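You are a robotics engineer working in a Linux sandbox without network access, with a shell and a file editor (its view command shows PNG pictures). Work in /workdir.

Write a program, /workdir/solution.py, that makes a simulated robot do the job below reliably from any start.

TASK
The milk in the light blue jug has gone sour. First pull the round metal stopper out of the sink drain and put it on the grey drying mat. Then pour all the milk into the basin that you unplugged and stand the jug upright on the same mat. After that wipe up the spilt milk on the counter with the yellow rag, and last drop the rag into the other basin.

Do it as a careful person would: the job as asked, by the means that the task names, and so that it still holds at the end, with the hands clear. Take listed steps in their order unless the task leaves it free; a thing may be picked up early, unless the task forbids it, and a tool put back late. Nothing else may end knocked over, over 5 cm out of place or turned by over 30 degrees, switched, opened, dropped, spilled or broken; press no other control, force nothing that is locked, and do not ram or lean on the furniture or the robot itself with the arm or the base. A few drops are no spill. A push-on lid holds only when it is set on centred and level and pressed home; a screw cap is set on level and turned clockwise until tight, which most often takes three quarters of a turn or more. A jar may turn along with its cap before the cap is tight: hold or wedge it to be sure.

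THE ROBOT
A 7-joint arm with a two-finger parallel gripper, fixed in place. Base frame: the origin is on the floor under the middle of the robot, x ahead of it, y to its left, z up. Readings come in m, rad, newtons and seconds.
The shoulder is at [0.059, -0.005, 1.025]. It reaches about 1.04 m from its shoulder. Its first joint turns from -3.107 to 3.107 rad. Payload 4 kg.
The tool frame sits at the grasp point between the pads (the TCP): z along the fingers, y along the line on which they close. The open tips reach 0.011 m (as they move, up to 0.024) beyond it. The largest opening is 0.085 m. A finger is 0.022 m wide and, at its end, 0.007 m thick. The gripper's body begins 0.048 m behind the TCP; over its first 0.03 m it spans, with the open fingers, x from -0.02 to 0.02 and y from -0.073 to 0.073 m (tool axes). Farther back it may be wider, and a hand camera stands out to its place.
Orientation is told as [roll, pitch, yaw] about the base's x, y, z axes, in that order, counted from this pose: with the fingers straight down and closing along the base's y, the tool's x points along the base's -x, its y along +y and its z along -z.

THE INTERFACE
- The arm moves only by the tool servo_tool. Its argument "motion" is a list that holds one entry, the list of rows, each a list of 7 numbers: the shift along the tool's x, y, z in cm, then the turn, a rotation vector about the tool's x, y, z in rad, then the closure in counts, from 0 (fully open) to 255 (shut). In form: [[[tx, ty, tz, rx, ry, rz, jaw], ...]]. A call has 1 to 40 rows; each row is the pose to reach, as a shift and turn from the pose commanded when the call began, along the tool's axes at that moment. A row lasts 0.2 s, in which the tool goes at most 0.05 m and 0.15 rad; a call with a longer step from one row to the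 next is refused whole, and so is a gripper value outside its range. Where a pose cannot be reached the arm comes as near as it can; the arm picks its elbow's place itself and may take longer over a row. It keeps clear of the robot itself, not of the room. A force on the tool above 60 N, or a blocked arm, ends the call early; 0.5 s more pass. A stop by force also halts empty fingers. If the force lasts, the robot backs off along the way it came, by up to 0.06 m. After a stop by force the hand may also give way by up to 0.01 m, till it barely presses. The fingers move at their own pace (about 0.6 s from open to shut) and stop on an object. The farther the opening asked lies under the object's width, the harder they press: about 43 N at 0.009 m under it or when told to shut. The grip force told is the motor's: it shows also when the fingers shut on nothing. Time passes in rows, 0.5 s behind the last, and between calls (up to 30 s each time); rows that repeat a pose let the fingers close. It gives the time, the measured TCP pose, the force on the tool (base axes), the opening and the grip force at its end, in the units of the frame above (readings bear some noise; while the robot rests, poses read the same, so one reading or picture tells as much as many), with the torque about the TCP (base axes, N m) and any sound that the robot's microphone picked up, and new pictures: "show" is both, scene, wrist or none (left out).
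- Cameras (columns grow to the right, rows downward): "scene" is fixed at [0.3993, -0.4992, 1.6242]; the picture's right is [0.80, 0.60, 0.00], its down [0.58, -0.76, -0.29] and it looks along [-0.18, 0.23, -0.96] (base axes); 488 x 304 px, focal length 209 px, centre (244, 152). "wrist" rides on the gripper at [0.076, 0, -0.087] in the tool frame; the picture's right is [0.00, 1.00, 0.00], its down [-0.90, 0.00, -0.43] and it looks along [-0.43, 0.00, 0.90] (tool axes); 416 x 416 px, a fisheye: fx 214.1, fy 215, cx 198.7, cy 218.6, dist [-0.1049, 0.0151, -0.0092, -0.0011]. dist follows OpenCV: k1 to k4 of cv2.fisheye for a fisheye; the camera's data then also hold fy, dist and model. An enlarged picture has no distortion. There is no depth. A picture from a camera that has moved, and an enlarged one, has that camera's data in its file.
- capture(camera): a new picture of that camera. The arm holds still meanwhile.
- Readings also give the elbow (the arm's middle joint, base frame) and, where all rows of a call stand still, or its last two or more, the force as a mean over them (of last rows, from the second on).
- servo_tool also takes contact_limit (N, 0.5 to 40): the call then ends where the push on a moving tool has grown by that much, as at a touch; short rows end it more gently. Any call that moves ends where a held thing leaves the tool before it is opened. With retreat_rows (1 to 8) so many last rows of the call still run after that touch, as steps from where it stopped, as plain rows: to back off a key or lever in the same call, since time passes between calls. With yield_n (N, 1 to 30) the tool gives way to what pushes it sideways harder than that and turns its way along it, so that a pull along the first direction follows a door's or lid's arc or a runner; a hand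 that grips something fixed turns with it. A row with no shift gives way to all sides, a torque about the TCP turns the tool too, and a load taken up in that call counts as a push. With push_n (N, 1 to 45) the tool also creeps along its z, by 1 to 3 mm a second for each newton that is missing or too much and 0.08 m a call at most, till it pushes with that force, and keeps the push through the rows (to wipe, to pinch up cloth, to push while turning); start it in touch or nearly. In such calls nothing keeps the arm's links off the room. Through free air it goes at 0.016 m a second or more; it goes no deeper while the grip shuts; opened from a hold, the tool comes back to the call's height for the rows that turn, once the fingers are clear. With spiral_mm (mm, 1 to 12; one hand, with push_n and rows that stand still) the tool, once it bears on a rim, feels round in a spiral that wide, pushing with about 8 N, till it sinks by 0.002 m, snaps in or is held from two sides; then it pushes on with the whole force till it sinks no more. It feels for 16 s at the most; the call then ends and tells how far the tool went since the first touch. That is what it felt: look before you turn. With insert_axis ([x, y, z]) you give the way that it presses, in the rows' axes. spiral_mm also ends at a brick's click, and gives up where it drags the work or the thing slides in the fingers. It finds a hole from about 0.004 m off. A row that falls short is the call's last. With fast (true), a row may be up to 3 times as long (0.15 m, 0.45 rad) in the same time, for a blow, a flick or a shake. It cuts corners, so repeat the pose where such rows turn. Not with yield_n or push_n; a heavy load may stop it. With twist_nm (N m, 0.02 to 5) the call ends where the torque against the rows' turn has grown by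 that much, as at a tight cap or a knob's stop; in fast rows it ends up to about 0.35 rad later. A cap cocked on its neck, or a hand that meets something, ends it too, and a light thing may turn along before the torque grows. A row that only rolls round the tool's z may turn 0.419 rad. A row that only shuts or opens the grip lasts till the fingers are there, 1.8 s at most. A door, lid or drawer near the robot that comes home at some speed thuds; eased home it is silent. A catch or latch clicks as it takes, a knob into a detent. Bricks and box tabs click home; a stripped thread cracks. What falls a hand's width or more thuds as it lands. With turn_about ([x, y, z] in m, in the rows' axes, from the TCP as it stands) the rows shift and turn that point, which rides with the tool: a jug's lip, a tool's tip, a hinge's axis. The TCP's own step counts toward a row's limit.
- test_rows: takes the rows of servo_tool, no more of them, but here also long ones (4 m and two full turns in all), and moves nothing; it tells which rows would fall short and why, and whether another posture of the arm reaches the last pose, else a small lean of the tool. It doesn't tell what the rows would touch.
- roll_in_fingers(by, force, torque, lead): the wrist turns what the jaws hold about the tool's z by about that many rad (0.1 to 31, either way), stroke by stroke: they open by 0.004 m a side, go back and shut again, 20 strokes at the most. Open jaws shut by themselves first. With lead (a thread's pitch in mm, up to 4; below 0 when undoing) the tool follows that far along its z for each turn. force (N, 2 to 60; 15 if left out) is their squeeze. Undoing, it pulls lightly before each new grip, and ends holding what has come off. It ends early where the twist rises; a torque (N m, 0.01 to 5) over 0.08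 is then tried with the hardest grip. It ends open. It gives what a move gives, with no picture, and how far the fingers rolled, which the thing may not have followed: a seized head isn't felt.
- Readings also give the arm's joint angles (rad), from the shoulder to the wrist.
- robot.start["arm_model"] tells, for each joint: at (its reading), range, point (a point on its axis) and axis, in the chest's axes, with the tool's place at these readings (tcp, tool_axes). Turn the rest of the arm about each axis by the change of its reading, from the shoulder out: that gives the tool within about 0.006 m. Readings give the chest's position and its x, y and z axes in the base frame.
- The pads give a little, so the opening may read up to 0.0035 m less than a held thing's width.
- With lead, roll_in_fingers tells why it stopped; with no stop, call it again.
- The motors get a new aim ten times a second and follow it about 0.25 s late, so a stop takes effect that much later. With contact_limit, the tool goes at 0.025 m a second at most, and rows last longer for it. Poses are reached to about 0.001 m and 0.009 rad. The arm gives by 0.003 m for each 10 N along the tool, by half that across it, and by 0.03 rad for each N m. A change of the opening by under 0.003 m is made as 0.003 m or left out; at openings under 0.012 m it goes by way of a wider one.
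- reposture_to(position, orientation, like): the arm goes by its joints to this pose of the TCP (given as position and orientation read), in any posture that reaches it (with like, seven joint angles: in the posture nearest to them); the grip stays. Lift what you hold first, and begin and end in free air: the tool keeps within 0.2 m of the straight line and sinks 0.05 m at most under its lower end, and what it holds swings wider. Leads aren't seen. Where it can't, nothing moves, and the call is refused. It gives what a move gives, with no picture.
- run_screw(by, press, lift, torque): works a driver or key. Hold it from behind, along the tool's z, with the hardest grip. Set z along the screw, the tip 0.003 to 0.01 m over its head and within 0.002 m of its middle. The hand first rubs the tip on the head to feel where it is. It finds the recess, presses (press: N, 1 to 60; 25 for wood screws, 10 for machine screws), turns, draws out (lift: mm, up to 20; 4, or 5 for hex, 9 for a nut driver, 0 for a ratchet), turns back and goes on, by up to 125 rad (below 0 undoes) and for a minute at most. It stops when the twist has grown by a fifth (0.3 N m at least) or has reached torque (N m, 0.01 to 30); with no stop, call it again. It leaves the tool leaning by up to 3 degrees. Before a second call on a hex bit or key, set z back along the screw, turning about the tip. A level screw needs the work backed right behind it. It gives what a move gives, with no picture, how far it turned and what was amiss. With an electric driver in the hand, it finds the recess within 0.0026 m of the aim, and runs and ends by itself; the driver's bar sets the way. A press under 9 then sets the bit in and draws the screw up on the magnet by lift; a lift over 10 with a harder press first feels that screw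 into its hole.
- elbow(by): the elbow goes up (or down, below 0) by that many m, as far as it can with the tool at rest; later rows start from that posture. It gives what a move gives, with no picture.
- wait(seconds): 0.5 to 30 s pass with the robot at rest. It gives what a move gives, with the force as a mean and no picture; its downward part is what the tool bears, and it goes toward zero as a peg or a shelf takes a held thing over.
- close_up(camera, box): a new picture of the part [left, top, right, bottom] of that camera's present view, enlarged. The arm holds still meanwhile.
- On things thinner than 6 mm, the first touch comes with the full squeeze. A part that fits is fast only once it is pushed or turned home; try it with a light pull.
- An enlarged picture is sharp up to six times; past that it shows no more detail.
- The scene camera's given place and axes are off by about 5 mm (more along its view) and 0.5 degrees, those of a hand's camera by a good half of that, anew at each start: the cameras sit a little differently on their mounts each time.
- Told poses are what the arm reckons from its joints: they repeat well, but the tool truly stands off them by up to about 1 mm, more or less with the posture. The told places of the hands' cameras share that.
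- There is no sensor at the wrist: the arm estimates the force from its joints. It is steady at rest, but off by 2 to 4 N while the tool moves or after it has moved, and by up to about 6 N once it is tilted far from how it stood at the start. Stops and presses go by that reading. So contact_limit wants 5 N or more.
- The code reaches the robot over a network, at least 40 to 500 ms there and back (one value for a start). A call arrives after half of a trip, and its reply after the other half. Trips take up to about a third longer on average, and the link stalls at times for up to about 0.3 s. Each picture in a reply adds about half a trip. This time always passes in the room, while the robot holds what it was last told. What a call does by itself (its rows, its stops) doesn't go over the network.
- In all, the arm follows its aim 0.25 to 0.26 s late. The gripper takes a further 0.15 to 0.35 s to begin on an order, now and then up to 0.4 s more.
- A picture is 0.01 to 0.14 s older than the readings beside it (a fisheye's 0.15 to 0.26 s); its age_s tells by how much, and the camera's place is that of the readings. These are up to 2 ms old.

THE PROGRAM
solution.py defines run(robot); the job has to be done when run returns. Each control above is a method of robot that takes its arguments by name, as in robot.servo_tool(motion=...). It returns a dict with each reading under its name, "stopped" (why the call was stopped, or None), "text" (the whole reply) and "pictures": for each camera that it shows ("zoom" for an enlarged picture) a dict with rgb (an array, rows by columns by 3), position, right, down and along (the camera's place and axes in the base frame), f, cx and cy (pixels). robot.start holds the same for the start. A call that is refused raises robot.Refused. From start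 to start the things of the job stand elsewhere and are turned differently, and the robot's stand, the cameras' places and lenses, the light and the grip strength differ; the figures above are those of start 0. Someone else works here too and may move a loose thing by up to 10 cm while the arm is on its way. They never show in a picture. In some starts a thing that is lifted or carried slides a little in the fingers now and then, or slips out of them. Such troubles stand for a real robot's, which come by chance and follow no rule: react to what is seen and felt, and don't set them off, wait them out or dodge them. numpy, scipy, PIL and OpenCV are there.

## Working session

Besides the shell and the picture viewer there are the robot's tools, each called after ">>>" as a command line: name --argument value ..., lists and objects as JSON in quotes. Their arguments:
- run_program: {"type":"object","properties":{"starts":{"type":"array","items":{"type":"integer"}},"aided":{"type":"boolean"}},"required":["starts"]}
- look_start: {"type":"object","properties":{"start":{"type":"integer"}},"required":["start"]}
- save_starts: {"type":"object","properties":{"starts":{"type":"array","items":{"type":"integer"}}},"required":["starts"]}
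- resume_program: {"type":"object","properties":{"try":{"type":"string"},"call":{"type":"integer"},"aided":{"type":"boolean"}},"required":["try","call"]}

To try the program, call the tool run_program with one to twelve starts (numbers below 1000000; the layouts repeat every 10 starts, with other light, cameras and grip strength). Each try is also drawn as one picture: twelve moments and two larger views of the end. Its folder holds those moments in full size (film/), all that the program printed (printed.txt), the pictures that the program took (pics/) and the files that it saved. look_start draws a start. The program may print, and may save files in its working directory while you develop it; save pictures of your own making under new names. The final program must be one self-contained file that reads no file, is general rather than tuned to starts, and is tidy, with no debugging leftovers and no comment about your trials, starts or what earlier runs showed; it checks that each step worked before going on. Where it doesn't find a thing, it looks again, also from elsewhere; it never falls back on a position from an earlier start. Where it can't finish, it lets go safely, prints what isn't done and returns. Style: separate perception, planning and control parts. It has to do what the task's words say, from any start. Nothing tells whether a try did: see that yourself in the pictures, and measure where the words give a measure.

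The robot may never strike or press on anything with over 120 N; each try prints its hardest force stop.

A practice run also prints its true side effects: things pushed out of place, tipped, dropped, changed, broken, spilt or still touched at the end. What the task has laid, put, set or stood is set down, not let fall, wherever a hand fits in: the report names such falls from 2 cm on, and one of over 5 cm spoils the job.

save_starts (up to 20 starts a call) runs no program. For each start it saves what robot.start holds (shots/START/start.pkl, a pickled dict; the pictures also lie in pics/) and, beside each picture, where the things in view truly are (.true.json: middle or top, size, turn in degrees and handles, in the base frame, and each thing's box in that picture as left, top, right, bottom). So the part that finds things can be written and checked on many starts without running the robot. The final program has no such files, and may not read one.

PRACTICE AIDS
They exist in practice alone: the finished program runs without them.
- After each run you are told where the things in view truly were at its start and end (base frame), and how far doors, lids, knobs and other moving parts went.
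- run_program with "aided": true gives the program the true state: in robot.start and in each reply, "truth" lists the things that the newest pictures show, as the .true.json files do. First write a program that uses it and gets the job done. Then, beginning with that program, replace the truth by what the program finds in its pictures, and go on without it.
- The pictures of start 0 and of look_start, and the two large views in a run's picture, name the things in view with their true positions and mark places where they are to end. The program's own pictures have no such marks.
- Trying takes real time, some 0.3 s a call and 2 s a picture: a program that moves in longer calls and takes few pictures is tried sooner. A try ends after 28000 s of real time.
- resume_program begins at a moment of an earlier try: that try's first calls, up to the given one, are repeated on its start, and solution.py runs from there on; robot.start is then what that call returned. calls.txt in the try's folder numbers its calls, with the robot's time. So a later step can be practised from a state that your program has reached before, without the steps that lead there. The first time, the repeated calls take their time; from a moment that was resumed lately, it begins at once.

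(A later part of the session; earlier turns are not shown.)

```bash
cd /workdir && cat src/d_things.py src/e_jug.py
```

```text
def surface_votes(views, grid, test):
    """For each cell, how many views show it and how many of these pass a test on (rgb, seen, stone)."""
    shown, passed = np.zeros((2, *grid.points.shape[:2]), int)
    for view in views:
        rgb, seen = view.top_down(grid)
        sight = grid.points - view.pose.p
        seen &= np.hypot(sight[..., 0], sight[..., 1]) < -1.4 * sight[..., 2]
        red, blue = tint(rgb, 0.006 / grid.cell)
        stone = seen & (grain(rgb, 0.008 / grid.cell) > 0.03) & (blue < red - 0.2)
        if stone.sum() > 100:
            shown += seen
            passed += test(rgb, seen, stone) & seen
    return shown, passed


def mat_coloured(rgb, sigma):
    red, blue = tint(rgb, sigma)
    return (red + blue > 0.07) & (red - blue < 0.42) & (red > -0.03)


def find_mat(views, grid):
    """The cells of a grid where bare mat shows: a smooth, dull, purplish grey area in the stone."""
    def is_mat(rgb, seen, stone):
        light = blur(brightness(rgb), 0.005 / grid.cell) / np.median(brightness(rgb)[stone])
        smooth = grain(rgb, 0.008 / grid.cell) < 0.03
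        return smooth & mat_coloured(rgb, 0.005 / grid.cell) & (0.55 < light) & (light < 2.6)

    shown, passed = surface_votes(views, grid, is_mat)
    mask = (passed >= min(2, len(views))) & (passed >= 0.4 * shown)
    mask = morph(morph(mask, cv2.MORPH_CLOSE, 0.008 / grid.cell), cv2.MORPH_OPEN, 0.025 / grid.cell)
    found = blobs(mask, 0.02 / grid.cell ** 2)
    return morph(found[0], cv2.MORPH_DILATE, 0.008 / grid.cell) if found else None


def mat_all_round(view, point, radius):
    """Whether mat shows round a point at about this radius."""
    grid = Grid(point, radius + 0.01, 0.002)
    rgb, seen = view.top_down(grid)
    ring = seen & (np.abs(grid.distances(point) - radius) < 0.003)
    return ring.any() and mat_coloured(rgb, 1.5)[ring].mean() > 0.7


def find_spills(views, grid, least=3e-4):
    """Points of each white patch that lies on the stone in the views that show it, the largest first."""
    def is_milk(rgb, seen, stone):
        red, blue = tint(rgb, 0.002 / grid.cell)
        level = np.median(brightness(rgb)[stone])
        white = (blur(brightness(rgb), 0.002 / grid.cell) > 1.7 * level) & (red - blue < 0.22) & (blue - red < 0.4)
        milk = np.zeros_like(seen)
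        for blob in blobs(morph(white & seen, cv2.MORPH_OPEN, 0.004 / grid.cell), least / grid.cell ** 2):
            around = border(blob, 0.015 / grid.cell, 0.04 / grid.cell) & seen
            if blob.sum() * grid.cell ** 2 < 0.04 and around.any() and stone[around].mean() > 0.45:
                milk |= blob
        return milk

    shown, passed = surface_votes(views, grid, is_milk)
    mask = (passed >= np.clip(shown, 1, 2)) & (passed >= 0.55 * shown) & (shown >= min(2, len(views)))
    return [grid.points[blob] for blob in blobs(mask, least / grid.cell ** 2)]


def yellow_mask(view):
    """One in strongly yellow patches, else zero; wood and tiles are redder or paler."""
    red, blue = tint(view.rgb)
    yellow = (blue < -0.55) & (red < -0.3 * blue) & (red > -0.05) & (brightness(view.rgb) > 45) & (view.usable > 0)
    patches = blobs(morph(morph(yellow, cv2.MORPH_CLOSE, 1), cv2.MORPH_OPEN, 2), 120)
    return sum((patch for patch in patches if np.median(blue[patch]) < -0.68), np.zeros(view.shape, np.float32))


def film_removed(before, after, spill):
    """The area near a spill that became darker between two views from one place."""
    grid = Grid(spill.mean(0), 0.16, 0.002)
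    clear = spatial.cKDTree(spill).query(grid.points)[0] < 0.045
    logs = []
    for view in (before, after):
        rgb, seen = view.top_down(grid)
        rag = view.sample(yellow_mask(view), grid.points) > 0
        clear &= seen & ~morph(rag, cv2.MORPH_DILATE, 0.015 / grid.cell)
        logs.append(np.log(blur(rgb[..., 2], 1.0) + 6.0))
    change = blur((logs[0] - logs[1]) * clear, 3.0) / np.maximum(blur(clear, 3.0), 0.1)
    return np.sum(change[clear] > np.percentile(change[clear], 35) + 0.1) * grid.cell ** 2 if clear.any() else 0.0


def find_rag(views, counter):
    """Points on top of the rag, from yellow patches that agree between views on a level near the counter."""
    masks = [yellow_mask(view) for view in views]
    best, best_score = None, 0
    middle = np.mean([view.pose.p for view in views], 0)
    for z in counter + np.arange(-0.19, 0.05, 0.01):
        grid = Grid(at_height(middle, z), 0.9, 0.008)
        shown = sum(view.sample(view.usable, grid.points) for view in views)
        yellow = sum(view.sample(mask, grid.points) for view, mask in zip(views, masks))
        for blob in blobs((yellow > 1.5) & (yellow > 0.55 * shown), 0.002 / grid.cell ** 2)[:1]:
            halo = morph(blob, cv2.MORPH_DILATE, 6)
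            score = np.sum(yellow[blob] ** 2) / np.sum((yellow * shown)[halo])
            if score > best_score:
                best, best_score = grid.points[blob], score
    return best


def shows_rag(view, point):
    """Whether a view shows the rag at a point."""
    return view.sample(yellow_mask(view), Grid(point, 0.012, 0.003).points).mean() > 0.7


def jug_mesh():
    """Corner points (faces x 4 x 3) of the jug's wall, spout, mouth and handle in the jug frame."""
    def faces(net):
        return np.stack([net[:-1, :-1], net[:-1, 1:], net[1:, 1:], net[1:, :-1]], 2).reshape(-1, 4, 3)

    angles = np.linspace(-math.pi, math.pi, 61)
    heights, radii = np.array(JUG_WALL).T[..., None]
    spout = np.clip(1 - (math.pi - np.abs(angles)) / radians(38), 0, 1) ** 1.4
    radii = radii + (-JUG_LIP[0] - radii[-1]) * spout * np.clip((heights - 0.07) / (JUG_HEIGHT - 0.07), 0, 1) ** 2
    wall = np.dstack([radii * np.cos(angles), radii * np.sin(angles), heights + 0 * angles])
    wall = np.concatenate([wall, wall[-1:] * UP])
    path = np.array([(x, 0.0, z) for x, z in HANDLE_PATH])
    outward = np.cross(np.gradient(path, axis=0), [0, 1, 0])
    outward /= np.linalg.norm(outward, axis=1, keepdims=True)
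    around = np.linspace(0, 2 * math.pi, 11)[:, None]
    tube = path[:, None] + HANDLE_WIDTH / 2 * (outward[:, None] * np.cos(around) + np.sin(around) * [0, 1, 0])
    return np.concatenate([faces(wall), faces(tube)])


JUG_MESH = jug_mesh()
JugFit = namedtuple('JugFit', 'pose quality')


def blueness(view):
    rgb = blur(view.rgb, 1.0)
    return (rgb[..., 2] - rgb[..., 0]) / (rgb[..., 2] + rgb[..., 0] + 40)


def jug_candidates(views, centre, half, counter, count=3):
    """Places on the counter over which the views show a light blue ring of the jug's size."""
    grid = Grid(at_height(centre, counter + JUG_HEIGHT), half, 0.004)
    steps = np.arange(-18, 19) * grid.cell
    distance = np.hypot(*np.meshgrid(steps, steps))
    rim, outside = np.float32(abs(distance - 0.04) < 0.004), np.float32(abs(distance - 0.06) < 0.008)
    total, weight = np.zeros((2, *grid.points.shape[:2]))
    for view in views:
        blue = blueness(view)
        light_blue = view.sample(np.clip(blue - 0.03, 0, 0.2) * (blue < 0.33) * view.usable, grid.points)
        seen = view.sample(view.usable, grid.points)
        share, around = (cv2.filter2D(seen, -1, k / k.sum()) for k in (rim, outside))
        total += cv2.filter2D(light_blue, -1, rim / rim.sum())
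        total -= cv2.filter2D(light_blue, -1, outside / outside.sum()) * share / np.maximum(around, 0.3)
        weight += share
    score = total / (weight + 0.5)
    places = []
    while len(places) < count and score.max() > 0.008:
        places.append(at_height(grid.best(score), counter))
        score[grid.distances(places[-1]) < 0.06] = 0
    return places


def jug_outline(view, pose):
    """The jug's visible outline at a pose: pixels, outward normals and the jug points behind them."""
    corners = view.project(pose.apply(JUG_MESH))
    mask = np.zeros((2 * view.shape[0], 2 * view.shape[1]), np.uint8)
    for face in np.round((2 * corners + 0.5) * 8).astype(np.int32):
        cv2.fillConvexPoly(mask, face, 1, cv2.LINE_8, 3)
    soft = blur(cv2.resize(np.float32(mask), view.shape[::-1], interpolation=cv2.INTER_AREA), 1.2)
    edge = (soft > 0.5) & ~morph(soft > 0.5, cv2.MORPH_ERODE, 1) & morph(view.usable, cv2.MORPH_ERODE, 2)
    edge[:3] = edge[-3:] = edge[:, :3] = edge[:, -3:] = False
    slope = np.dstack(np.gradient(soft)[::-1])[edge]
    steepness = np.maximum(np.linalg.norm(slope, axis=1, keepdims=True), 0.05)
    normals = -slope / steepness
    pixels = pixels_of(edge) + normals * ((soft[edge][:, None] - 0.5) / steepness - 0.25)
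    nearest = spatial.cKDTree(corners.reshape(-1, 2)).query(pixels)[1]
    return pixels, normals, JUG_MESH.reshape(-1, 3)[nearest]


def blue_edges(blue, pixels, normals, reach, width):
    """Along each normal: the offset of the strongest step from blue to not blue, and its height."""
    offsets = np.arange(-reach - 3 * width, reach + 3 * width + 0.01, 0.5)
    line = np.float32(pixels[:, None] + normals[:, None] * offsets[:, None])
    profile = cv2.remap(blue, line[..., 0], line[..., 1], cv2.INTER_LINEAR, borderMode=cv2.BORDER_REPLICATE)
    step = -5 * width * ndimage.gaussian_filter1d(profile, 2 * width, axis=1, order=1)
    inside = ndimage.shift(ndimage.gaussian_filter1d(profile, width, axis=1), (0, 3 * width), order=0, mode='nearest')
    step *= np.clip((inside + 0.08) / 0.12, 0, 1)
    best = np.argmax(step * np.exp(-0.5 * (offsets / reach) ** 2) * (np.abs(offsets) <= reach), axis=1)
    return offsets[best], step[np.arange(len(best)), best]


def refine_jug(view, pose, reaches, may_tilt=False):
    """Fit the jug's outline to the blue edges, searching within each reach in turn."""
    blue = blueness(view)
    middle = UP * JUG_HEIGHT * 0.7

    def changed(start, x):
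        rotation = turn(np.r_[x[4:], x[3]] if may_tilt else UP * x[3]) @ start.R
        return Pose(start.apply(middle) + x[:3] - rotation @ middle, rotation)

    quality = 0.0
    for reach in reaches:
        scale = view.focal[0] / np.linalg.norm(pose.apply(middle) - view.pose.p)
        pixels, normals, points = jug_outline(view, pose)
        if len(pixels) < 0.12 * scale:
            return JugFit(pose, 0.0)
        offsets, steps = blue_edges(blue, pixels, normals, max(2.0, reach * scale), max(1.0, 0.0006 * scale))
        weights = np.clip(steps / 0.12, 0, 1) * (steps > 0.03)
        before = view.project(pose.apply(points))
        spread = np.array([0.01, 0.01, 0.004, 0.2, 0.1, 0.1][:6 if may_tilt else 4])

        def misfit(x):
            moved = view.project(changed(pose, x).apply(points)) - before
            return (np.sum(moved * normals, 1) - offsets) / scale

        x = optimize.least_squares(lambda x: np.r_[weights * misfit(x), 0.001 * x / spread], 0 * spread,
                                   loss='cauchy', f_scale=0.15 * reach + 0.0002, x_scale=spread, max_nfev=15).x
        quality = float(np.mean((np.abs(misfit(x)) < 0.0012) & (steps > 0.04)))
        pose = changed(pose, x)
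    return JugFit(pose, quality)


def fit_standing_jug(view, place):
    """The pose of a jug that stands near a place, with its handle in any direction."""
    blue = blur(blueness(view), 1.0)
    rim = refine_jug(view, upright(place, bearing(view.pose.p - place)), (0.012, 0.006)).pose
    marks = np.array([(x, 0, 0.098) for x in (0.056, 0.061, 0.066, 0.071)] + [(0.073, 0, 0.08), (0.073, 0, 0.06)]
                     + [(x, 0, JUG_HEIGHT) for x in (-0.049, -0.051, -0.053)] * 2)
    yaws = np.radians(np.arange(0, 360, 3))
    points = np.array([upright(rim.p, yaw).apply(marks) for yaw in yaws])
    seen = view.sample(view.usable, points)
    score = np.sum(view.sample(np.clip(blue, -0.1, 0.1), points) * seen, 1)
    score = ndimage.gaussian_filter1d(score, 1, mode='wrap') - ndimage.gaussian_filter1d(score, 7, mode='wrap')
    peaks = np.flatnonzero(score == ndimage.maximum_filter1d(score, 15, mode='wrap'))
    fits = [refine_jug(view, upright(rim.p, yaws[i]), (0.006, 0.004, 0.003))
            for i in sorted(peaks, key=lambda i: -score[i])[:3]]
    return max(fits, key=lambda fit: fit.quality)


def holds_milk(view, jug):
    """Seen from above, milk is about as bright as the jug's inner rim; the bare bottom is much darker."""
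    def level(radii, height):
        rings = [[radius * heading(angle) + UP * height for angle in np.arange(0, 6.28, 0.15)] for radius in radii]
        return np.median(brightness(view.sample(view.rgb, jug.apply(rings))))

    return level((0.006, 0.012, 0.018, 0.024), 0.02) > 0.45 * level((0.04,), 0.112)
```

```bash
cd /workdir && cat src/f_plan.py src/g_arm.py
```

```text
# --------------------------------------------------------------------------------------------------
# Planning
# --------------------------------------------------------------------------------------------------

WRIST_LENGTH = 0.31  # from the wrist's centre to the grasp point
WRIST_DISTANCE = 0.38  # from the first joint's axis; nearer than this the elbow can flip over
CAMERA_PLACE = np.array([0.076, 0.0, -0.087])
SIGHT = np.array([-math.sin(radians(8)), 0.0, math.cos(radians(8))])  # passes clear of the fingers


def hand_axes(azimuth, pitch):
    """Tool axes with the fingers along an azimuth, pitched down, and the camera on top."""
    x = heading(azimuth) * math.sin(pitch) + UP * math.cos(pitch)
    z = heading(azimuth) * math.cos(pitch) - UP * math.sin(pitch)
    return np.column_stack([x, np.cross(z, x), z])


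def placing(axes, offset, point):
    """The pose with these axes that brings an offset in its own frame to a point."""
    return Pose(point - axes @ offset, axes)


def gap(a, b):
    """Distance and angle between two poses."""
    return np.linalg.norm(b.p - a.p), np.linalg.norm(turn_vector(a.R.T @ b.R))


def subdivide(start, poses, step, swing):
    """Straight moves from a start through the poses, in steps of limited length and angle."""
    rows = []
    for a, b in zip([start] + poses, poses):
        distance, angle = gap(a, b)
        count = max(1, math.ceil(max(distance / step, angle / swing) - 1e-6))
        rotation = turn_vector(a.R.T @ b.R)
        rows += [Pose(a.p + (b.p - a.p) * share, a.R @ turn(rotation * share))
                 for share in np.arange(1, count + 1) / count]
    return rows


def way_back(here, trail):
    """The poses of a trail in reverse, from the one nearest to here, with its loops left out."""
    way = []
    while trail:
        costs = np.array([gap(here, pose) for pose in trail]) @ [1.0, 0.2]
        index = np.argmax(costs <= max(costs.min(), 0.01))
        here, trail = trail[index], trail[:index]
        way.append(here)
    return way


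# The tool in the jug's frame when it holds the handle: one finger through the loop, the other outside.
HANDLE_GRIP = placing(hand_axes(radians(95), radians(30)), 0.007 * UP, HANDLE_BAR)


class Kinematics:
    """Postures of the arm, worked out for many poses at once."""

    def __init__(self, start):
        model = start['arm_model']
        chest = Pose(np.array(start['chest position']), np.array(start['chest axes']).T)
        self.rest, self.limits = np.array(model['at']), np.array(model['range'])
        self.points, self.axes = chest.apply(model['point']), np.array(model['axis']) @ chest.R.T
        self.tool = chest @ Pose(np.array(model['tcp']), np.array(model['tool_axes']).T)
        self.shoulder = at_height(self.points[0], self.points[1][2])

    def forward(self, joints):
        """The tool's places and axes, and the Jacobians."""
        R, shift = np.tile(np.eye(3), (len(joints), 1, 1)), np.zeros(3)
        hinges = []
        for point, axis, angles in zip(self.points, self.axes, (joints - self.rest).T):
            hinges.append((R @ point + shift, R @ axis))
            R = R @ turn(np.outer(angles, axis))
            shift = hinges[-1][0] - R @ point
        places = R @ self.tool.p + shift
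        columns = [np.hstack([np.cross(axis, places - point), WRIST_LENGTH * axis]) for point, axis in hinges]
        return places, R @ self.tool.R, np.stack(columns, -1)

    def solve(self, poses, joints=None):
        """Elbow-up postures for poses, and how far each is from joint limits and singular postures."""
        places, axes = np.array([pose.p for pose in poses]), np.array([pose.R for pose in poses])
        wrists = places - WRIST_LENGTH * axes[..., 2] - self.shoulder
        azimuths = np.arctan2(wrists[:, 1], wrists[:, 0])
        if joints is None:
            joints = np.outer(azimuths, [0.75, 0, 0, 0, 0, 0, 0]) + [0, 0.5, 0, 1.5, 0, 0.9, 0]
        joints[:, 2] = -0.45 * azimuths  # the first joint lags, which keeps the elbow off the robot's mast
        for _ in range(30):
            p, R, jacobian = self.forward(joints)
            jacobian[..., 2] = 0
            error = np.hstack([places - p, WRIST_LENGTH * turn_vector(axes @ R.swapaxes(1, 2))])
            pull = np.linalg.solve(jacobian @ jacobian.swapaxes(1, 2) + 1e-4 * np.eye(6), error[..., None])
            step = np.sum(jacobian * pull, 1)
            joints = joints + step / np.maximum(1, np.abs(step).max(1, keepdims=True) / 0.3)
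        room = np.minimum(joints - self.limits[:, 0], self.limits[:, 1] - joints).min(1)
        room = np.min([room, joints[:, 1] + 0.05, joints[:, 3] - 0.25, np.abs(joints[:, 5])], 0)
        return joints, np.where(np.linalg.norm(error, axis=1) < 0.003, room, -1.0)

    def margins(self, paths):
        """For each of some paths of equally many poses, the least room that the arm has along it."""
        joints, least = None, np.inf
        for poses in zip(*paths):
            joints, room = self.solve(poses, joints)
            least = np.minimum(least, room)
        return least


class Planner:
    """Tool poses and paths. The counter's height and the direction across it are set once they are seen."""

    def __init__(self, start):
        self.kinematics = Kinematics(start)
        self.shoulder = self.kinematics.shoulder
        self.counter = self.inward = None

    def azimuth(self, point):
        return bearing(point - self.shoulder)

    def reaching(self, point, offset=np.zeros(3), flattest=radians(65)):
        """A pose from above that brings an offset of the tool to a point, with the wrist at an easy distance."""
        lean = (apart(point, self.shoulder) - offset[0] - WRIST_DISTANCE) / (WRIST_LENGTH + offset[2])
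        pitch = np.clip(math.acos(np.clip(lean, -1, 1)), flattest, radians(102))
        return placing(hand_axes(self.azimuth(point), pitch), offset, point)

    def looking(self, point, distance):
        return self.reaching(point, CAMERA_PLACE + distance * SIGHT)

    def looking_past(self, point, towards):
        """A look from beside a point, so that what hangs from the fingers does not hide it."""
        azimuth = self.azimuth(point)
        side = np.sign(self.azimuth(towards) - azimuth) * heading(azimuth + math.pi / 2)
        return self.reaching(at_height(point + 0.16 * side - 0.06 * heading(azimuth), self.counter + 0.22))

    def perch(self, azimuth, radius=0.41):
        """A pose near the robot and above everything on the counter."""
        return self.reaching(self.shoulder + radius * heading(azimuth) + 0.195 * UP)

    def swing(self, start, end):
        """The way from perch to perch between two points."""
        first, last = self.azimuth(start), self.azimuth(end)
        return [self.perch(azimuth) for azimuth in np.linspace(first, last, 2 + int(abs(last - first) / 0.08))]

    def survey(self, attempt, start):
        """Poses for a look round, beginning on the nearer side; each attempt looks from other places."""
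        radius, limit, count = ((0.46, 90, 7), (0.48, 88, 8), (0.43, 90, 10))[attempt % 3]
        azimuths = np.radians(np.linspace(-limit, limit, count)) * (-1 if self.azimuth(start) > 0 else 1)
        return [self.perch(azimuth, radius) for azimuth in azimuths]

    def slanting_looks(self, point):
        """A perch near a point, and two slanting looks at the counter from there, to the right and to the left."""
        azimuth = np.clip(self.azimuth(point), -radians(60), radians(60))
        perch = self.perch(azimuth, 0.46)
        return perch, [Pose(perch.p, hand_axes(azimuth + radians(side), radians(40))) for side in (-70, 70)]

    def mat_spot(self, grid, mat, sink, taken=None):
        """A place with bare mat all round, as near to the robot and the sink as may be, and clear of another."""
        clearance = cv2.distanceTransform(mat.astype(np.uint8), cv2.DIST_L2, 5) * grid.cell
        cost = grid.distances(self.shoulder) + grid.distances(sink) + 20 * np.maximum(0.06 - clearance, 0)
        if taken is not None:
            cost += 5 * np.maximum(0.145 - grid.distances(taken), 0)
        return grid.best(np.where(clearance > 0, -cost, -np.inf))

    def knob_grasp(self, stopper, along_mat=False):
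        """The grasp of the stopper's knob; on the mat the hand is turned to keep clear of the dish rack."""
        azimuth = self.azimuth(stopper)
        if along_mat:
            azimuth = self.inward + np.clip(wrap(azimuth - self.inward), -radians(20), radians(20))
        return placing(hand_axes(azimuth, radians(72)), 0.012 * UP, stopper + 0.012 * UP)

    @staticmethod
    def handle_approach(jug):
        """Poses over, before and at the handle; the last is a little outward, to keep off the jug's wall."""
        at = (jug @ HANDLE_GRIP).shifted(0.003 * jug.R[:, 0])
        before = at.shifted(-0.06 * at.R[:, 2])
        return [before.shifted(0.08 * UP), before, at]

    def handle_margins(self, place, yaws):
        return self.kinematics.margins([self.handle_approach(upright(place, yaw)) for yaw in yaws])

    def handle_is_handy(self, jug):
        """Whether the handle points back at the robot and the arm has room to take it."""
        off = wrap(jug.yaw - self.azimuth(jug.p) + radians(163))
        return abs(off) < radians(32) and self.handle_margins(jug.p, [jug.yaw])[0] > 0.2

    def jug_turn(self, jug):
        """A stroke that takes the jug by its wall and turns it on the spot until its handle is handy, or part way."""
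        def pinch(angle, lean):
            return Pose(at_height(jug.p, jug.p[2] + 0.106) + 0.041 * heading(angle),
                        hand_axes(angle - radians(90), radians(90 - lean)))

        def stroke(side, amount, lean, count):
            poses = [pinch(angle, lean) for angle in jug.yaw + side + np.linspace(0, amount, count)]
            return [poses[0].shifted(0.06 * UP)] + poses

        yaws = self.azimuth(jug.p) - np.radians([165, 175, 155, 185, 145])
        wanted = yaws[np.argmax(np.minimum(self.handle_margins(jug.p, yaws), 0.4))]
        open_side = bearing(-heading(self.azimuth(jug.p)) - heading(self.inward))
        for amount in wrap(wanted - jug.yaw) * np.array([1, 0.66, 0.5, 0.33]):
            options = []
            for side in np.radians([-135, -120, -100, -80, -60, -40, 40, 60, 80, 100, 120, 135]):
                off = np.abs(wrap(jug.yaw + side + np.linspace(0, amount, 5) - open_side)).max()
                options += [(side, lean, lean / 45 + off / 2) for lean in (0, 15, 30, 45) if off < radians(78)]
            if options:
                margins = self.kinematics.margins([stroke(side, amount, lean, 4) for side, lean, _ in options])
                best = np.argmin([cost for *_, cost in options] - 3 * np.minimum(margins, 0.35) + 9 * (margins < 0.12))
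                if margins[best] >= 0.12:
                    return stroke(options[best][0], amount, options[best][1], 2 + int(abs(amount) / 0.08))
        raise Setback('the arm cannot turn the jug where it stands')

    def pouring(self, drain, tilt):
        """The jug's pose at a tilt in degrees, with its lip over the drain and as low as the basin allows."""
        yaw = self.azimuth(drain) + radians(np.interp(tilt, [20, 70], [-165, -125]))
        lip = at_height(drain, self.counter + np.interp(tilt, [0, 15, 55, 115], [0.175, 0.13, 0.015, 0.02]))
        return placing(turn(UP * yaw) @ turn([0, -radians(tilt), 0]), JUG_LIP, lip)

    def jug_to_basin(self, jug, drain, mat_corner):
        """Poses of the upright jug on its way to the basin, round the front of the mat and its rack."""
        end = self.pouring(drain, 0)
        start = upright(at_height(jug.p, end.p[2]), jug.yaw)
        gate = at_height(mat_corner - 0.135 * heading(self.inward), end.p[2])
        if np.dot(start.p - gate, end.p - gate) > 0:
            return [start, end]
        return [start, upright(gate, self.azimuth(gate) - radians(165)), end]

    def jug_on_mat(self, spot, grip):
        """How to stand the jug on a spot, with the hand coming along the mat's free side."""
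        jugs = [upright(spot, self.inward - radians(95 - angle)) for angle in (5, 10, 0, 15, -5, 20)]
        margins = self.kinematics.margins([self.handle_approach(jug) + [(jug @ grip).shifted(0.06 * UP)]
                                           for jug in jugs])
        return jugs[np.argmax(np.minimum(margins, 0.3))]

    def rag_grasp(self, rag, drains):
        """A pinch from straight above that closes along the rag; in a basin the camera keeps off the wall."""
        middle = rag.mean(0)
        across = bearing(np.linalg.eigh(np.cov(rag[:, :2].T))[1][:, 0])
        facing = self.azimuth(middle)
        if middle[2] < self.counter - 0.06:
            facing = bearing(min(drains, key=lambda drain: apart(drain, middle)) - middle)
        grasps = [Pose(middle, hand_axes(azimuth, math.pi / 2))
                  for azimuth in sorted((across, across + math.pi), key=lambda azimuth: abs(wrap(azimuth - facing)))]
        return grasps[np.argmax(np.minimum(self.kinematics.solve(grasps)[1], 0.1))]

    def wiping(self, spill, number):
        """A zigzag over a spill; each pass begins on another side."""
        middle = spill.mean(0)
        axes = self.reaching(middle, flattest=radians(75)).R
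        frame = upright(middle, self.azimuth(middle) + number * math.pi / 2)
        local = frame.inverse().apply(spill)
        low, high = local.min(0), local.max(0)
        lanes = np.linspace(low[1] - 0.005, high[1] + 0.005, 2 + int((high[1] - low[1]) / 0.018))
        ends = np.array([low[0] + 0.005, high[0] - 0.005])
        return [Pose(frame.apply([x, y, 0]), axes) for i, y in enumerate(lanes) for x in ends[::(-1) ** i]]

    def rag_drop(self, basin, other):
        """The pose from which the rag is let go: down in a basin, short of the tap, towards the other basin."""
        point = basin - 0.07 * heading(self.inward) + 0.05 * heading(bearing(other - basin))
        return Pose(at_height(point, self.counter - 0.045), hand_axes(self.inward, radians(72)))


# --------------------------------------------------------------------------------------------------
# Control
# --------------------------------------------------------------------------------------------------

OPEN, ROUND_KNOB, ROUND_WALL, ROUND_HANDLE, SHUT = 0, 110, 150, 180, 255  # closures of the fingers
BRISK, STEADY, GENTLE = (0.04, 0.12), (0.02, 0.06), (0.005, 0.03)  # longest step and turn of a row


class Arm:
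    """Moves the tool and the fingers, and keeps the latest readings."""

    def __init__(self, robot):
        self.robot = robot
        self.jaw = OPEN
        self.trail = []  # the poses gone through since the fingers last opened or shut
        self.read(robot.start)

    def read(self, reply):
        axes = Rotation.from_euler('xyz', reply['orientation']).as_matrix() @ FINGERS_DOWN
        self.pose = Pose(np.array(reply['position'], float), axes)
        self.joints, self.width = np.array(reply['joint angles']), reply['width']
        return reply

    @property
    def holding(self):
        return self.jaw == SHUT and self.width > 0.0015

    def follow(self, poses, pace, **options):
        """Go through the poses; returns why the arm did not get to the last one, or None."""
        while poses:
            poses = subdivide(self.pose, poses, *pace)
            batch, poses = poses[:40], poses[40:]
            steps = [self.pose.inverse() @ pose for pose in batch]
            rows = [np.r_[100 * step.p, turn_vector(step.R)].tolist() + [self.jaw] for step in steps]
            self.trail += batch
            stopped = self.read(self.robot.servo_tool(motion=[rows], **options))['stopped']
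            distance, angle = gap(self.pose, batch[-1])
            if stopped or distance > 0.02 or angle > 0.12:
                return stopped or 'the arm fell short of a pose'
        return None

    def move(self, poses, pace=BRISK, **options):
        trouble = self.follow(poses, pace, **options)
        if trouble:
            raise Setback(trouble)

    def feel(self, pose, force=8):
        """Go slowly to a pose; returns whether something was touched on the way."""
        return self.follow([pose], GENTLE, contact_limit=force) is not None

    def rise(self, by, pace=BRISK):
        self.move([self.pose.shifted(by * UP)], pace)

    def grip(self, jaw, rows=1, **options):
        self.jaw = jaw
        self.read(self.robot.servo_tool(motion=[[[0, 0, 0, 0, 0, 0, jaw]] * rows], **options))
        self.trail = [self.pose]

    def wait(self, seconds):
        self.read(self.robot.wait(seconds=seconds))

    def picture(self):
        """A wrist picture, taken once the hand has come to rest."""
        self.wait(0.5)
        return self.robot.capture(camera='wrist')['pictures']['wrist']

    def reposture(self, pose, joints):
        angles = Rotation.from_matrix(pose.R @ FINGERS_DOWN.T).as_euler('xyz')
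        self.read(self.robot.reposture_to(position=pose.p.tolist(), orientation=angles.tolist(), like=joints.tolist()))
```

```bash
cd /workdir && cat src/h_job.py; cat dev/trace.py
```

```text
class Job:
    """The steps of the job. Each looks first, acts, checks the result and raises Setback if that is amiss."""

    def __init__(self, robot):
        self.arm, self.plan = Arm(robot), Planner(robot.start)
        self.mount, self.white = upright(np.zeros(3)), np.ones(3)  # corrections of the wrist camera
        self.surveys = 0
        self.drain = self.other_drain = self.mat_grid = self.mat = None
        self.stopper = self.rag = self.spills = None
        self.jug_places, self.spill_places = [], []
        self.release = OPEN  # the closure that lets go of what is being handled

    # Getting about and looking

    def take_posture(self, pose):
        """Bring the arm into its usual posture at a pose in free air, if it is far from that."""
        joints = self.plan.kinematics.solve([pose])[0][0]
        if np.abs(joints - self.arm.joints).max() > 0.35:
            with contextlib.suppress(self.arm.robot.Refused):
                self.arm.reposture(pose, joints)

    def travel(self, goal):
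        """Go from free air to a pose: directly if it is near, else by way of the perches."""
        def at_least(pose, z):
            return Pose(at_height(pose.p, max(pose.p[2], z)), pose.R)

        here = self.arm.pose
        if apart(here.p, goal.p) < 0.16:
            self.arm.move([at_least(here, goal.p[2]), at_least(goal, here.p[2]), goal])
        else:
            clear = self.plan.perch(0).p[2] - 0.11
            swing = self.plan.swing(here.p, goal.p)
            self.arm.move([at_least(here, clear)] + swing)
            self.take_posture(swing[-1])
            self.arm.move([at_least(goal, clear), goal])

    def look(self):
        view = View(self.arm.picture(), self.arm.pose, self.arm.width, self.white)
        view.pose = view.pose @ self.mount
        return view

    def look_from(self, pose):
        self.travel(pose)
        return self.look()

    def look_down(self, point, distance):
        """A view of a point from above; for a point down in a basin the hand stays over the rim."""
        return self.look_from(self.plan.looking(point, max(distance, self.plan.counter + 0.17 - point[2])))

    def look_twice(self, point):
        side = 0.07 * heading(self.plan.azimuth(point) + math.pi / 2)
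        return [self.look_down(point + sign * side, 0.28) for sign in (-1, 1)]

    def look_round(self):
        poses = self.plan.survey(self.surveys, self.arm.pose.p)
        self.surveys += 1
        views = [self.look_from(poses[0])]
        for pose in poses[1:]:
            self.arm.move([pose])
            views.append(self.look())
        return views

    def look_aslant(self, point):
        perch, poses = self.plan.slanting_looks(point)
        self.travel(perch)
        views = []
        for pose in poses:
            views.append(self.look_from(pose))
            self.arm.move([perch])
        return views

    def counter_grid(self, cell):
        return Grid(at_height(self.plan.shoulder, self.plan.counter), 0.95, cell)

    def find_things(self):
        """Look round, calibrate the camera on the stone, and note where everything is."""
        plan = self.plan
        self.take_posture(plan.perch(plan.azimuth(self.arm.pose.p)))
        self.mount = upright(np.zeros(3))
        views = self.look_round()
        counter = rough_counter_height(views)
        self.mount, plan.counter = calibrate(views + self.look_aslant(stoniest_place(views, counter)), counter)
        for view in views:
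            view.pose = view.pose @ self.mount
        drains = sorted(find_drains(views, plan.counter), key=lambda drain: -drain.shine)
        if len(drains) < 2:
            raise Setback('the two drains were not found')
        self.drain, self.other_drain, self.white = drains[0].point, drains[1].point, drains[0].white
        self.stopper = self.drain
        across = np.cross(self.drain - self.other_drain, UP)
        plan.inward = bearing(across * np.dot(across, self.drain - plan.shoulder))
        for view in views:
            view.balance(self.white)
        self.mat_grid = self.counter_grid(0.004)
        self.mat = find_mat(views, self.mat_grid)
        if self.mat is None:
            raise Setback('the mat was not found')
        self.note_loose_things(views)

    def note_loose_things(self, views):
        plan = self.plan
        self.jug_places = jug_candidates(views, plan.shoulder, 0.85, plan.counter)
        self.spill_places = [spill.mean(0) for spill in find_spills(views, self.counter_grid(0.003))]
        rag = find_rag(views, plan.counter)
        self.rag = None if rag is None else rag.mean(0)

    def not_found(self, name):
        """Look round anew for the next attempt, and give up this one."""
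        self.note_loose_things(self.look_round())
        return Setback(f'{name} was not found')

    # The stopper

    def unplug(self):
        if not self.stopper_is_on_mat():
            self.take_stopper()
            self.put_stopper_on_mat()
            if not self.stopper_is_on_mat():
                raise Setback('the stopper is not on the mat')

    def stopper_spot(self):
        spot = self.plan.mat_spot(self.mat_grid, self.mat, self.drain)
        return spot + (MAT_THICKNESS + STOPPER_HEIGHT / 2) * UP

    def stopper_is_on_mat(self):
        """Find the stopper: where it last was, or else anywhere from the drain to the mat."""
        spot = self.stopper_spot()
        for place in (self.stopper, self.drain, at_height((self.drain + spot) / 2, spot[2]), spot):
            view = self.look_down(place, 0.28)
            for z in (place[2], self.drain[2], spot[2]):
                found = find_stopper(view, at_height(place, z), 0.2)
                if found is not None:
                    self.stopper = found
                    return z > self.plan.counter and mat_all_round(view, at_height(found, self.plan.counter), 0.05)
        raise Setback('the stopper was not found')

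    def take_stopper(self):
        arm = self.arm
        arm.jaw = self.release = ROUND_KNOB
        view = self.look_from(self.plan.knob_grasp(self.stopper).shifted(0.09 * UP))
        stopper = find_stopper(view, self.stopper, 0.03)
        if stopper is None:
            raise Setback('the stopper is no longer under the hand')
        grasp = self.plan.knob_grasp(stopper)
        arm.move([grasp.shifted(0.03 * UP)])
        if arm.feel(grasp):
            arm.rise(0.004, GENTLE)
        arm.grip(SHUT)
        arm.rise(0.03, GENTLE)
        if abs(arm.width - KNOB_WIDTH) > 0.008:
            raise Setback('the fingers missed the stopper\'s knob')

    def put_stopper_on_mat(self):
        arm, spot = self.arm, self.stopper_spot()
        down = self.plan.knob_grasp(spot, along_mat=True)
        over = down.shifted(0.06 * UP)
        arm.move([Pose(at_height(arm.pose.p, over.p[2]), arm.pose.R), over, down.shifted(0.025 * UP)])
        self.stopper = spot
        if arm.feel(down.shifted(-0.012 * UP), 6) and arm.pose.p[2] > down.p[2] + 0.006:
            arm.feel(down.shifted(-0.012 * UP), 8)
        arm.grip(ROUND_KNOB)
        arm.rise(0.1)

    # The jug

    def empty_jug(self):
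        jug, full = self.locate_jug()
        if full or not self.stands_on_mat(jug):
            for _ in range(5):
                if self.plan.handle_is_handy(jug) or self.stands_on_mat(jug):
                    break
                self.turn_jug(jug)
                jug, _ = self.locate_jug()
            grip = self.take_jug(jug)
            grip = self.pour(grip)
            self.put_jug_on_mat(grip)
            jug, full = self.locate_jug()
            if full or not self.stands_on_mat(jug):
                raise Setback('there is still milk in the jug' if full else 'the jug does not stand on the mat')

    def stands_on_mat(self, jug):
        return self.mat[self.mat_grid.distances(jug.p) < JUG_WALL[0][1]].mean() > 0.85

    def locate_jug(self):
        """The pose of the standing jug, and whether there is milk in it."""
        for place in self.jug_places:
            view = self.look_down(place + 0.1 * UP, 0.21)
            for candidate in jug_candidates([view], place, 0.16, place[2], count=2):
                fit = fit_standing_jug(view, candidate)
                if fit.quality > 0.5:
                    self.jug_places = [at_height(fit.pose.p, place[2])]
                    return upright(self.jug_places[0], fit.pose.yaw), holds_milk(view, fit.pose)
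        raise self.not_found('the jug')

    def recheck_jug(self, jug):
        """The jug's pose as seen from where the hand is now, provided that it has hardly changed."""
        fit = refine_jug(self.look(), jug, (0.008, 0.004, 0.003))
        if fit.quality < 0.4 or apart(fit.pose.p, jug.p) > 0.012 or abs(wrap(fit.pose.yaw - jug.yaw)) > 0.2:
            raise Setback('the jug is not where it was')
        return upright(at_height(fit.pose.p, jug.p[2]), fit.pose.yaw)

    def turn_jug(self, jug):
        arm = self.arm
        over, *stroke = self.plan.jug_turn(jug)
        arm.jaw = self.release = ROUND_WALL
        self.travel(over)
        shift = self.recheck_jug(jug).p - jug.p
        stroke = [pose.shifted(shift) for pose in stroke]
        arm.move([stroke[0].shifted(0.045 * UP)])
        if arm.feel(stroke[0]) and arm.feel(stroke[0]):
            raise Setback('the fingers met the jug\'s rim')
        arm.grip(SHUT)
        arm.move(stroke[1:], STEADY)
        arm.grip(ROUND_WALL)
        arm.rise(0.07, STEADY)

    def take_jug(self, jug):
        """Lift the jug by its handle; returns the tool's pose in the jug's frame."""
        arm = self.arm
        arm.jaw = self.release = ROUND_HANDLE
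        self.travel(self.plan.handle_approach(jug)[0])
        jug = self.recheck_jug(jug)
        arm.move(self.plan.handle_approach(jug)[1:2], STEADY)
        jug = self.recheck_jug(jug)
        _, before, at = self.plan.handle_approach(jug)
        arm.move([before], STEADY)
        if arm.feel(at) and arm.feel(at):
            raise Setback('the fingers did not get round the handle')
        arm.move([jug @ HANDLE_GRIP], GENTLE)
        arm.grip(SHUT)
        grip = jug.inverse() @ arm.pose
        arm.rise(0.015, GENTLE)
        return self.check_grip(grip)

    def check_grip(self, grip):
        """The tool's pose in the frame of the held jug, corrected if that has slid in the fingers."""
        view = self.look()
        if abs(self.arm.width - HANDLE_WIDTH) > 0.006:
            raise Setback('the fingers do not hold the handle')
        fit = refine_jug(view, self.arm.pose @ grip.inverse(), (0.012, 0.006, 0.003), may_tilt=True)
        seen = fit.pose.inverse() @ self.arm.pose
        distance, angle = gap(grip, seen)
        if fit.quality < 0.45 or (distance < 0.005 and angle < radians(4)):
            return grip
        if gap(HANDLE_GRIP, seen)[1] > radians(25):
            raise Setback('the jug has swung in the fingers')
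        return seen

    def pour(self, grip):
        """Carry the jug to the unplugged basin, empty it and bring it upright again."""
        def tilting(first, last, step):
            return [plan.pouring(self.drain, tilt) @ grip for tilt in np.arange(first, last + step / 2, step)]

        arm, plan = self.arm, self.plan
        way = plan.jug_to_basin(arm.pose @ grip.inverse(), self.drain, self.stopper_spot())
        arm.move([jug @ grip for jug in way], STEADY)
        grip = self.check_grip(grip)
        arm.move(tilting(0, 39, 3) + tilting(40, 115, 1.5))
        arm.wait(4)
        arm.move(tilting(115, 0, -5))
        return self.check_grip(grip)

    def put_jug_on_mat(self, grip):
        arm, plan = self.arm, self.plan
        spot = plan.mat_spot(self.mat_grid, self.mat, self.drain, taken=self.stopper) + MAT_THICKNESS * UP
        jug = plan.jug_on_mat(spot, grip)
        arm.move([(jug @ grip).shifted(0.055 * UP)], STEADY)
        self.jug_places = [spot]
        down = jug @ self.check_grip(grip)
        arm.move([down.shifted(0.015 * UP)], STEADY)
        if arm.feel(down.shifted(-0.003 * UP), 6) and arm.pose.p[2] > down.p[2] + 0.005:
            arm.feel(down.shifted(-0.003 * UP), 8)
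        arm.grip(ROUND_HANDLE)
        over, before, at = plan.handle_approach(jug)
        arm.move([at], GENTLE)
        arm.move([before, over], STEADY)

    # The rag

    def wipe(self):
        if self.spills is None:
            self.spills = self.locate_spills()
        if not self.arm.holding:
            self.take_rag()
        while self.spills:
            self.wipe_up(self.spills[0])
            del self.spills[0]

    def locate_spills(self):
        for place in self.spill_places:
            if self.mat_grid.distances(place)[self.mat].min() > 0.1:
                spills = find_spills(self.look_twice(place), Grid(place, 0.25, 0.002))
                if spills:
                    return spills
        raise self.not_found('the spilt milk')

    def take_rag(self):
        arm, plan = self.arm, self.plan
        arm.jaw = self.release = OPEN
        rag = None if self.rag is None else find_rag(self.look_twice(self.rag), plan.counter)
        if rag is None:
            raise self.not_found('the rag')
        self.rag = rag.mean(0)
        grasp = plan.rag_grasp(rag, (self.drain, self.other_drain))
        view = self.look_from(Pose(at_height(grasp.p, plan.counter + 0.12), grasp.R))
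        if not shows_rag(view, self.rag):
            raise Setback('the rag is not where it was')
        arm.move([grasp.shifted(0.06 * UP)])
        arm.feel(grasp.shifted(-0.01 * UP))
        arm.grip(SHUT, rows=8, push_n=8)
        arm.rise(0.03, GENTLE)
        arm.rise(plan.counter + 0.12 - arm.pose.p[2], STEADY)
        arm.move([plan.reaching(at_height(grasp.p, plan.counter + 0.2))], STEADY)
        if not arm.holding:
            raise Setback('the fingers missed the rag')

    def wipe_up(self, spill):
        """Wipe over a spill again and again, until none shows and a further pass makes no difference."""
        arm, plan = self.arm, self.plan
        middle = spill.mean(0)
        watch = plan.looking_past(middle, self.drain)
        before = self.look_from(watch)
        self.rag = middle
        for number in range(6):
            path = plan.wiping(spill, number)
            first = Pose(middle, path[0].R) if number == 0 else path[0]
            arm.move([first.shifted(0.17 * UP), first.shifted(0.055 * UP)])
            arm.feel(first.shifted(0.015 * UP), 6)
            if number == 0:
                arm.wait(2)
            arm.move([Pose(at_height(pose.p, arm.pose.p[2]), pose.R) for pose in path], STEADY, push_n=5)
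            after = self.look_from(watch)
            if not arm.holding:
                raise Setback('the rag slipped from the fingers')
            left = find_spills([after], Grid(middle, 0.15, 0.002), least=1e-4)
            if number and not left and film_removed(before, after, spill) < 2e-4:
                return
            spill, before = np.concatenate([spill] + left), after
        raise Setback('milk still shows on the counter')

    def drop_rag(self):
        arm = self.arm
        if not arm.holding and not self.rag_is_in_basin():
            self.take_rag()
        if arm.holding:
            drop = self.plan.rag_drop(self.other_drain, self.drain)
            self.travel(drop.shifted(0.22 * UP))
            arm.move([drop], STEADY)
            arm.grip(ROUND_KNOB)
            self.rag = at_height(drop.p, self.other_drain[2])
            arm.rise(0.2, STEADY)
            if not self.rag_is_in_basin():
                raise Setback('the rag is not in the other basin')

    def rag_is_in_basin(self):
        floor = at_height(self.plan.rag_drop(self.other_drain, self.drain).p, self.other_drain[2])
        rag = find_rag(self.look_twice(floor), self.plan.counter)
        if rag is None:
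            return False
        self.rag = rag.mean(0)
        return self.rag[2] < self.plan.counter - 0.09 and apart(self.rag, self.other_drain) < 0.19

    # Setbacks

    def attempt(self, step, times):
        """Try a step until it passes its checks, getting clear after each setback."""
        for _ in range(times):
            try:
                step()
                return True
            except (Setback, self.arm.robot.Refused) as trouble:
                print(f'Setback: {trouble}')
                self.get_clear(keep_rag=True)
        return False

    def get_clear(self, keep_rag=False):
        """Set down what is held where it was taken, and withdraw the hand into free air."""
        arm = self.arm
        if not (keep_rag and arm.holding and self.release == OPEN):
            if arm.holding:
                *way, source = way_back(arm.pose, arm.trail)
                if arm.follow(way[:-2], STEADY) is None:
                    arm.feel(source)
            arm.grip(self.release)
        back = arm.pose.shifted(-0.06 * arm.pose.R[:, 2])
        height = self.plan.perch(0).p[2] - 0.11
        if arm.pose.p[2] < height:
            arm.follow([back, Pose(at_height(back.p, max(back.p[2], height)), back.R)], STEADY)

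    def park(self):
        self.arm.follow([self.plan.perch(self.plan.azimuth(self.arm.pose.p))], BRISK)


def run(robot):
    job = Job(robot)
    steps = ((job.find_things, 3, 'find the sink and the mat'),
             (job.unplug, 5, 'put the stopper on the mat'),
             (job.empty_jug, 7, 'pour the milk away and stand the jug on the mat'),
             (job.wipe, 5, 'wipe up the spilt milk'),
             (job.drop_rag, 4, 'drop the rag into the other basin'))
    for index, (step, times, _) in enumerate(steps):
        if not job.attempt(step, times):
            job.get_clear()
            print('Not done: ' + '; '.join(name for *_, name in steps[index:]) + '.')
            break
    else:
        print('All steps are done.')
    job.park()


# ---- development trace ----
import pickle as _pk, builtins as _bi, time as _time
_log = open('log.txt', 'w')
np.set_printoptions(precision=4, suppress=True, linewidth=220)
def _p(*a): _bi.print(*a, file=_log, flush=True)
def print(*a): _p('>>>', *a); _bi.print(*a)
_state = dict(n=0, truth=None, last=None)
_read = Arm.read
def _rd(self, reply):
    _state['last'] = reply
    return _read(self, reply)
Arm.read = _rd
def _picture(self):
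    self.wait(0.5)
    d = self.robot.capture(camera='wrist'); _state['truth'] = d.get('truth')
    return d['pictures']['wrist']
Arm.picture = _picture
def _tr(name):
    for t in _state['truth'] or []:
        if t['name'] == name: return t
def _look(self):
    pic = self.arm.picture()
    view = View(pic, self.arm.pose, self.arm.width, self.white); view.pose = view.pose @ self.mount
    _state['n'] += 1
    _pk.dump(dict(pic=pic, p=self.arm.pose.p, R=self.arm.pose.R, w=self.arm.width, white=self.white, mount=tuple(self.mount), truth=_state['truth'], stage=list(_stack)), open('v%03d.pkl' % _state['n'], 'wb'))
    _p('   look', _state['n'])
    return view
Job.look = _look
_stack = []
def _wrapm(cls, name, post=None):
    f = getattr(cls, name)
    def g(self, *a, **k):
        _stack.append(name); _p('#', name, 't', _state['last']['clock'])
        try: r = f(self, *a, **k)
        finally: _stack.pop()
        if post: post(self, r, *a)
        return r
    setattr(cls, name, g)
def _ft(self, r):
    _p('  mount', self.mount.p, turn_vector(self.mount.R), 'counter %.4f' % self.plan.counter, 'white', self.white, 'drains', self.drain, self.other_drain, 'inward %.1f' % np.degrees(self.plan.inward), 'spot', self.stopper_spot())
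_wrapm(Job, 'find_things', _ft)
_wrapm(Job, 'note_loose_things', lambda s, r, v: _p('  jugs', s.jug_places, 'spills', s.spill_places, 'rag', s.rag))
_wrapm(Job, 'stopper_is_on_mat', lambda s, r: _p('  stopper', r, s.stopper, 'true', (_tr('sink stopper') or {}).get('centre')))
for _n in 'take_stopper put_stopper_on_mat turn_jug take_jug pour put_jug_on_mat take_rag wipe_up drop_rag get_clear locate_spills'.split(): _wrapm(Job, _n)
_wrapm(Job, 'locate_jug', lambda s, r: _p('  full', r[1]))
_wrapm(Job, 'rag_is_in_basin', lambda s, r: _p('  rag', r, s.rag))
def _wrapf(name, post):
    f = globals()[name]
    def g(*a, **k):
        r = f(*a, **k); post(r, *a, **k); return r
    globals()[name] = g
def _jug(r, view, pose, reaches=None, may_tilt=False):
    if reaches is not None and reaches[0] not in (0.008,) and not may_tilt: return
    t = _tr('milk jug'); extra = ''
    if t:
        y = radians(t['yaw']); p = np.array(t['centre']) - 0.011 * heading(y); p[2] = t['foot_top_z'][0]
        extra = 'err %s yaw %.1f truetilt %s' % (np.round(upright(np.zeros(3), y).inverse().apply(r.pose.p - p) * 1000, 1), np.degrees(wrap(r.pose.yaw - y)), t['tilt'])
    _p('  jugfit', r.pose.p, 'yaw %.1f tilt %.1f q %.2f' % (np.degrees(r.pose.yaw), np.degrees(r.pose.tilt), r.quality), extra)
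_wrapf('refine_jug', _jug); _wrapf('fit_standing_jug', _jug)
_wrapf('find_drains', lambda r, *a: _p('  drains', [(d.point, round(d.roundness,2), round(d.shine,2)) for d in r]))
_wrapf('find_stopper', lambda r, *a: _p('  find_stopper', r))
_wrapf('find_rag', lambda r, *a: _p('  find_rag', None if r is None else (r.mean(0), len(r)), 'true', (_tr('yellow rag') or {}).get('centre')))
_wrapf('find_spills', lambda r, v, g, **k: _p('  find_spills', [(x.mean(0).round(3), round(len(x) * g.cell ** 2 * 1e4, 1)) for x in r]))
_wrapf('film_removed', lambda r, *a: _p('  film %.1f' % (r * 1e4)))
_follow = Arm.follow
def _fl(self, poses, pace, **k):
    r = _follow(self, poses, pace, **k); d = _state['last']
    _p('    mv', k or '', d['position'], 'F', d['force'], 'w', d['width'], 'q', np.round(self.joints, 2).tolist(), (r or '')[:70])
    return r
Arm.follow = _fl
_grip = Arm.grip
def _gr(self, jaw, *a, **k):
    _grip(self, jaw, *a, **k); d = _state['last']; _p('    grip', jaw, k or '', d['position'], 'F', d['force'], 'w', d['width'], 'g', d['grasp_force'], d['stopped'] or '')
Arm.grip = _gr
_rp = Arm.reposture
def _rpo(self, pose, joints):
    q = self.joints; _rp(self, pose, joints); _p('    REPOSTURE', q.round(2), '->', self.joints.round(2))
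Arm.reposture = _rpo
```

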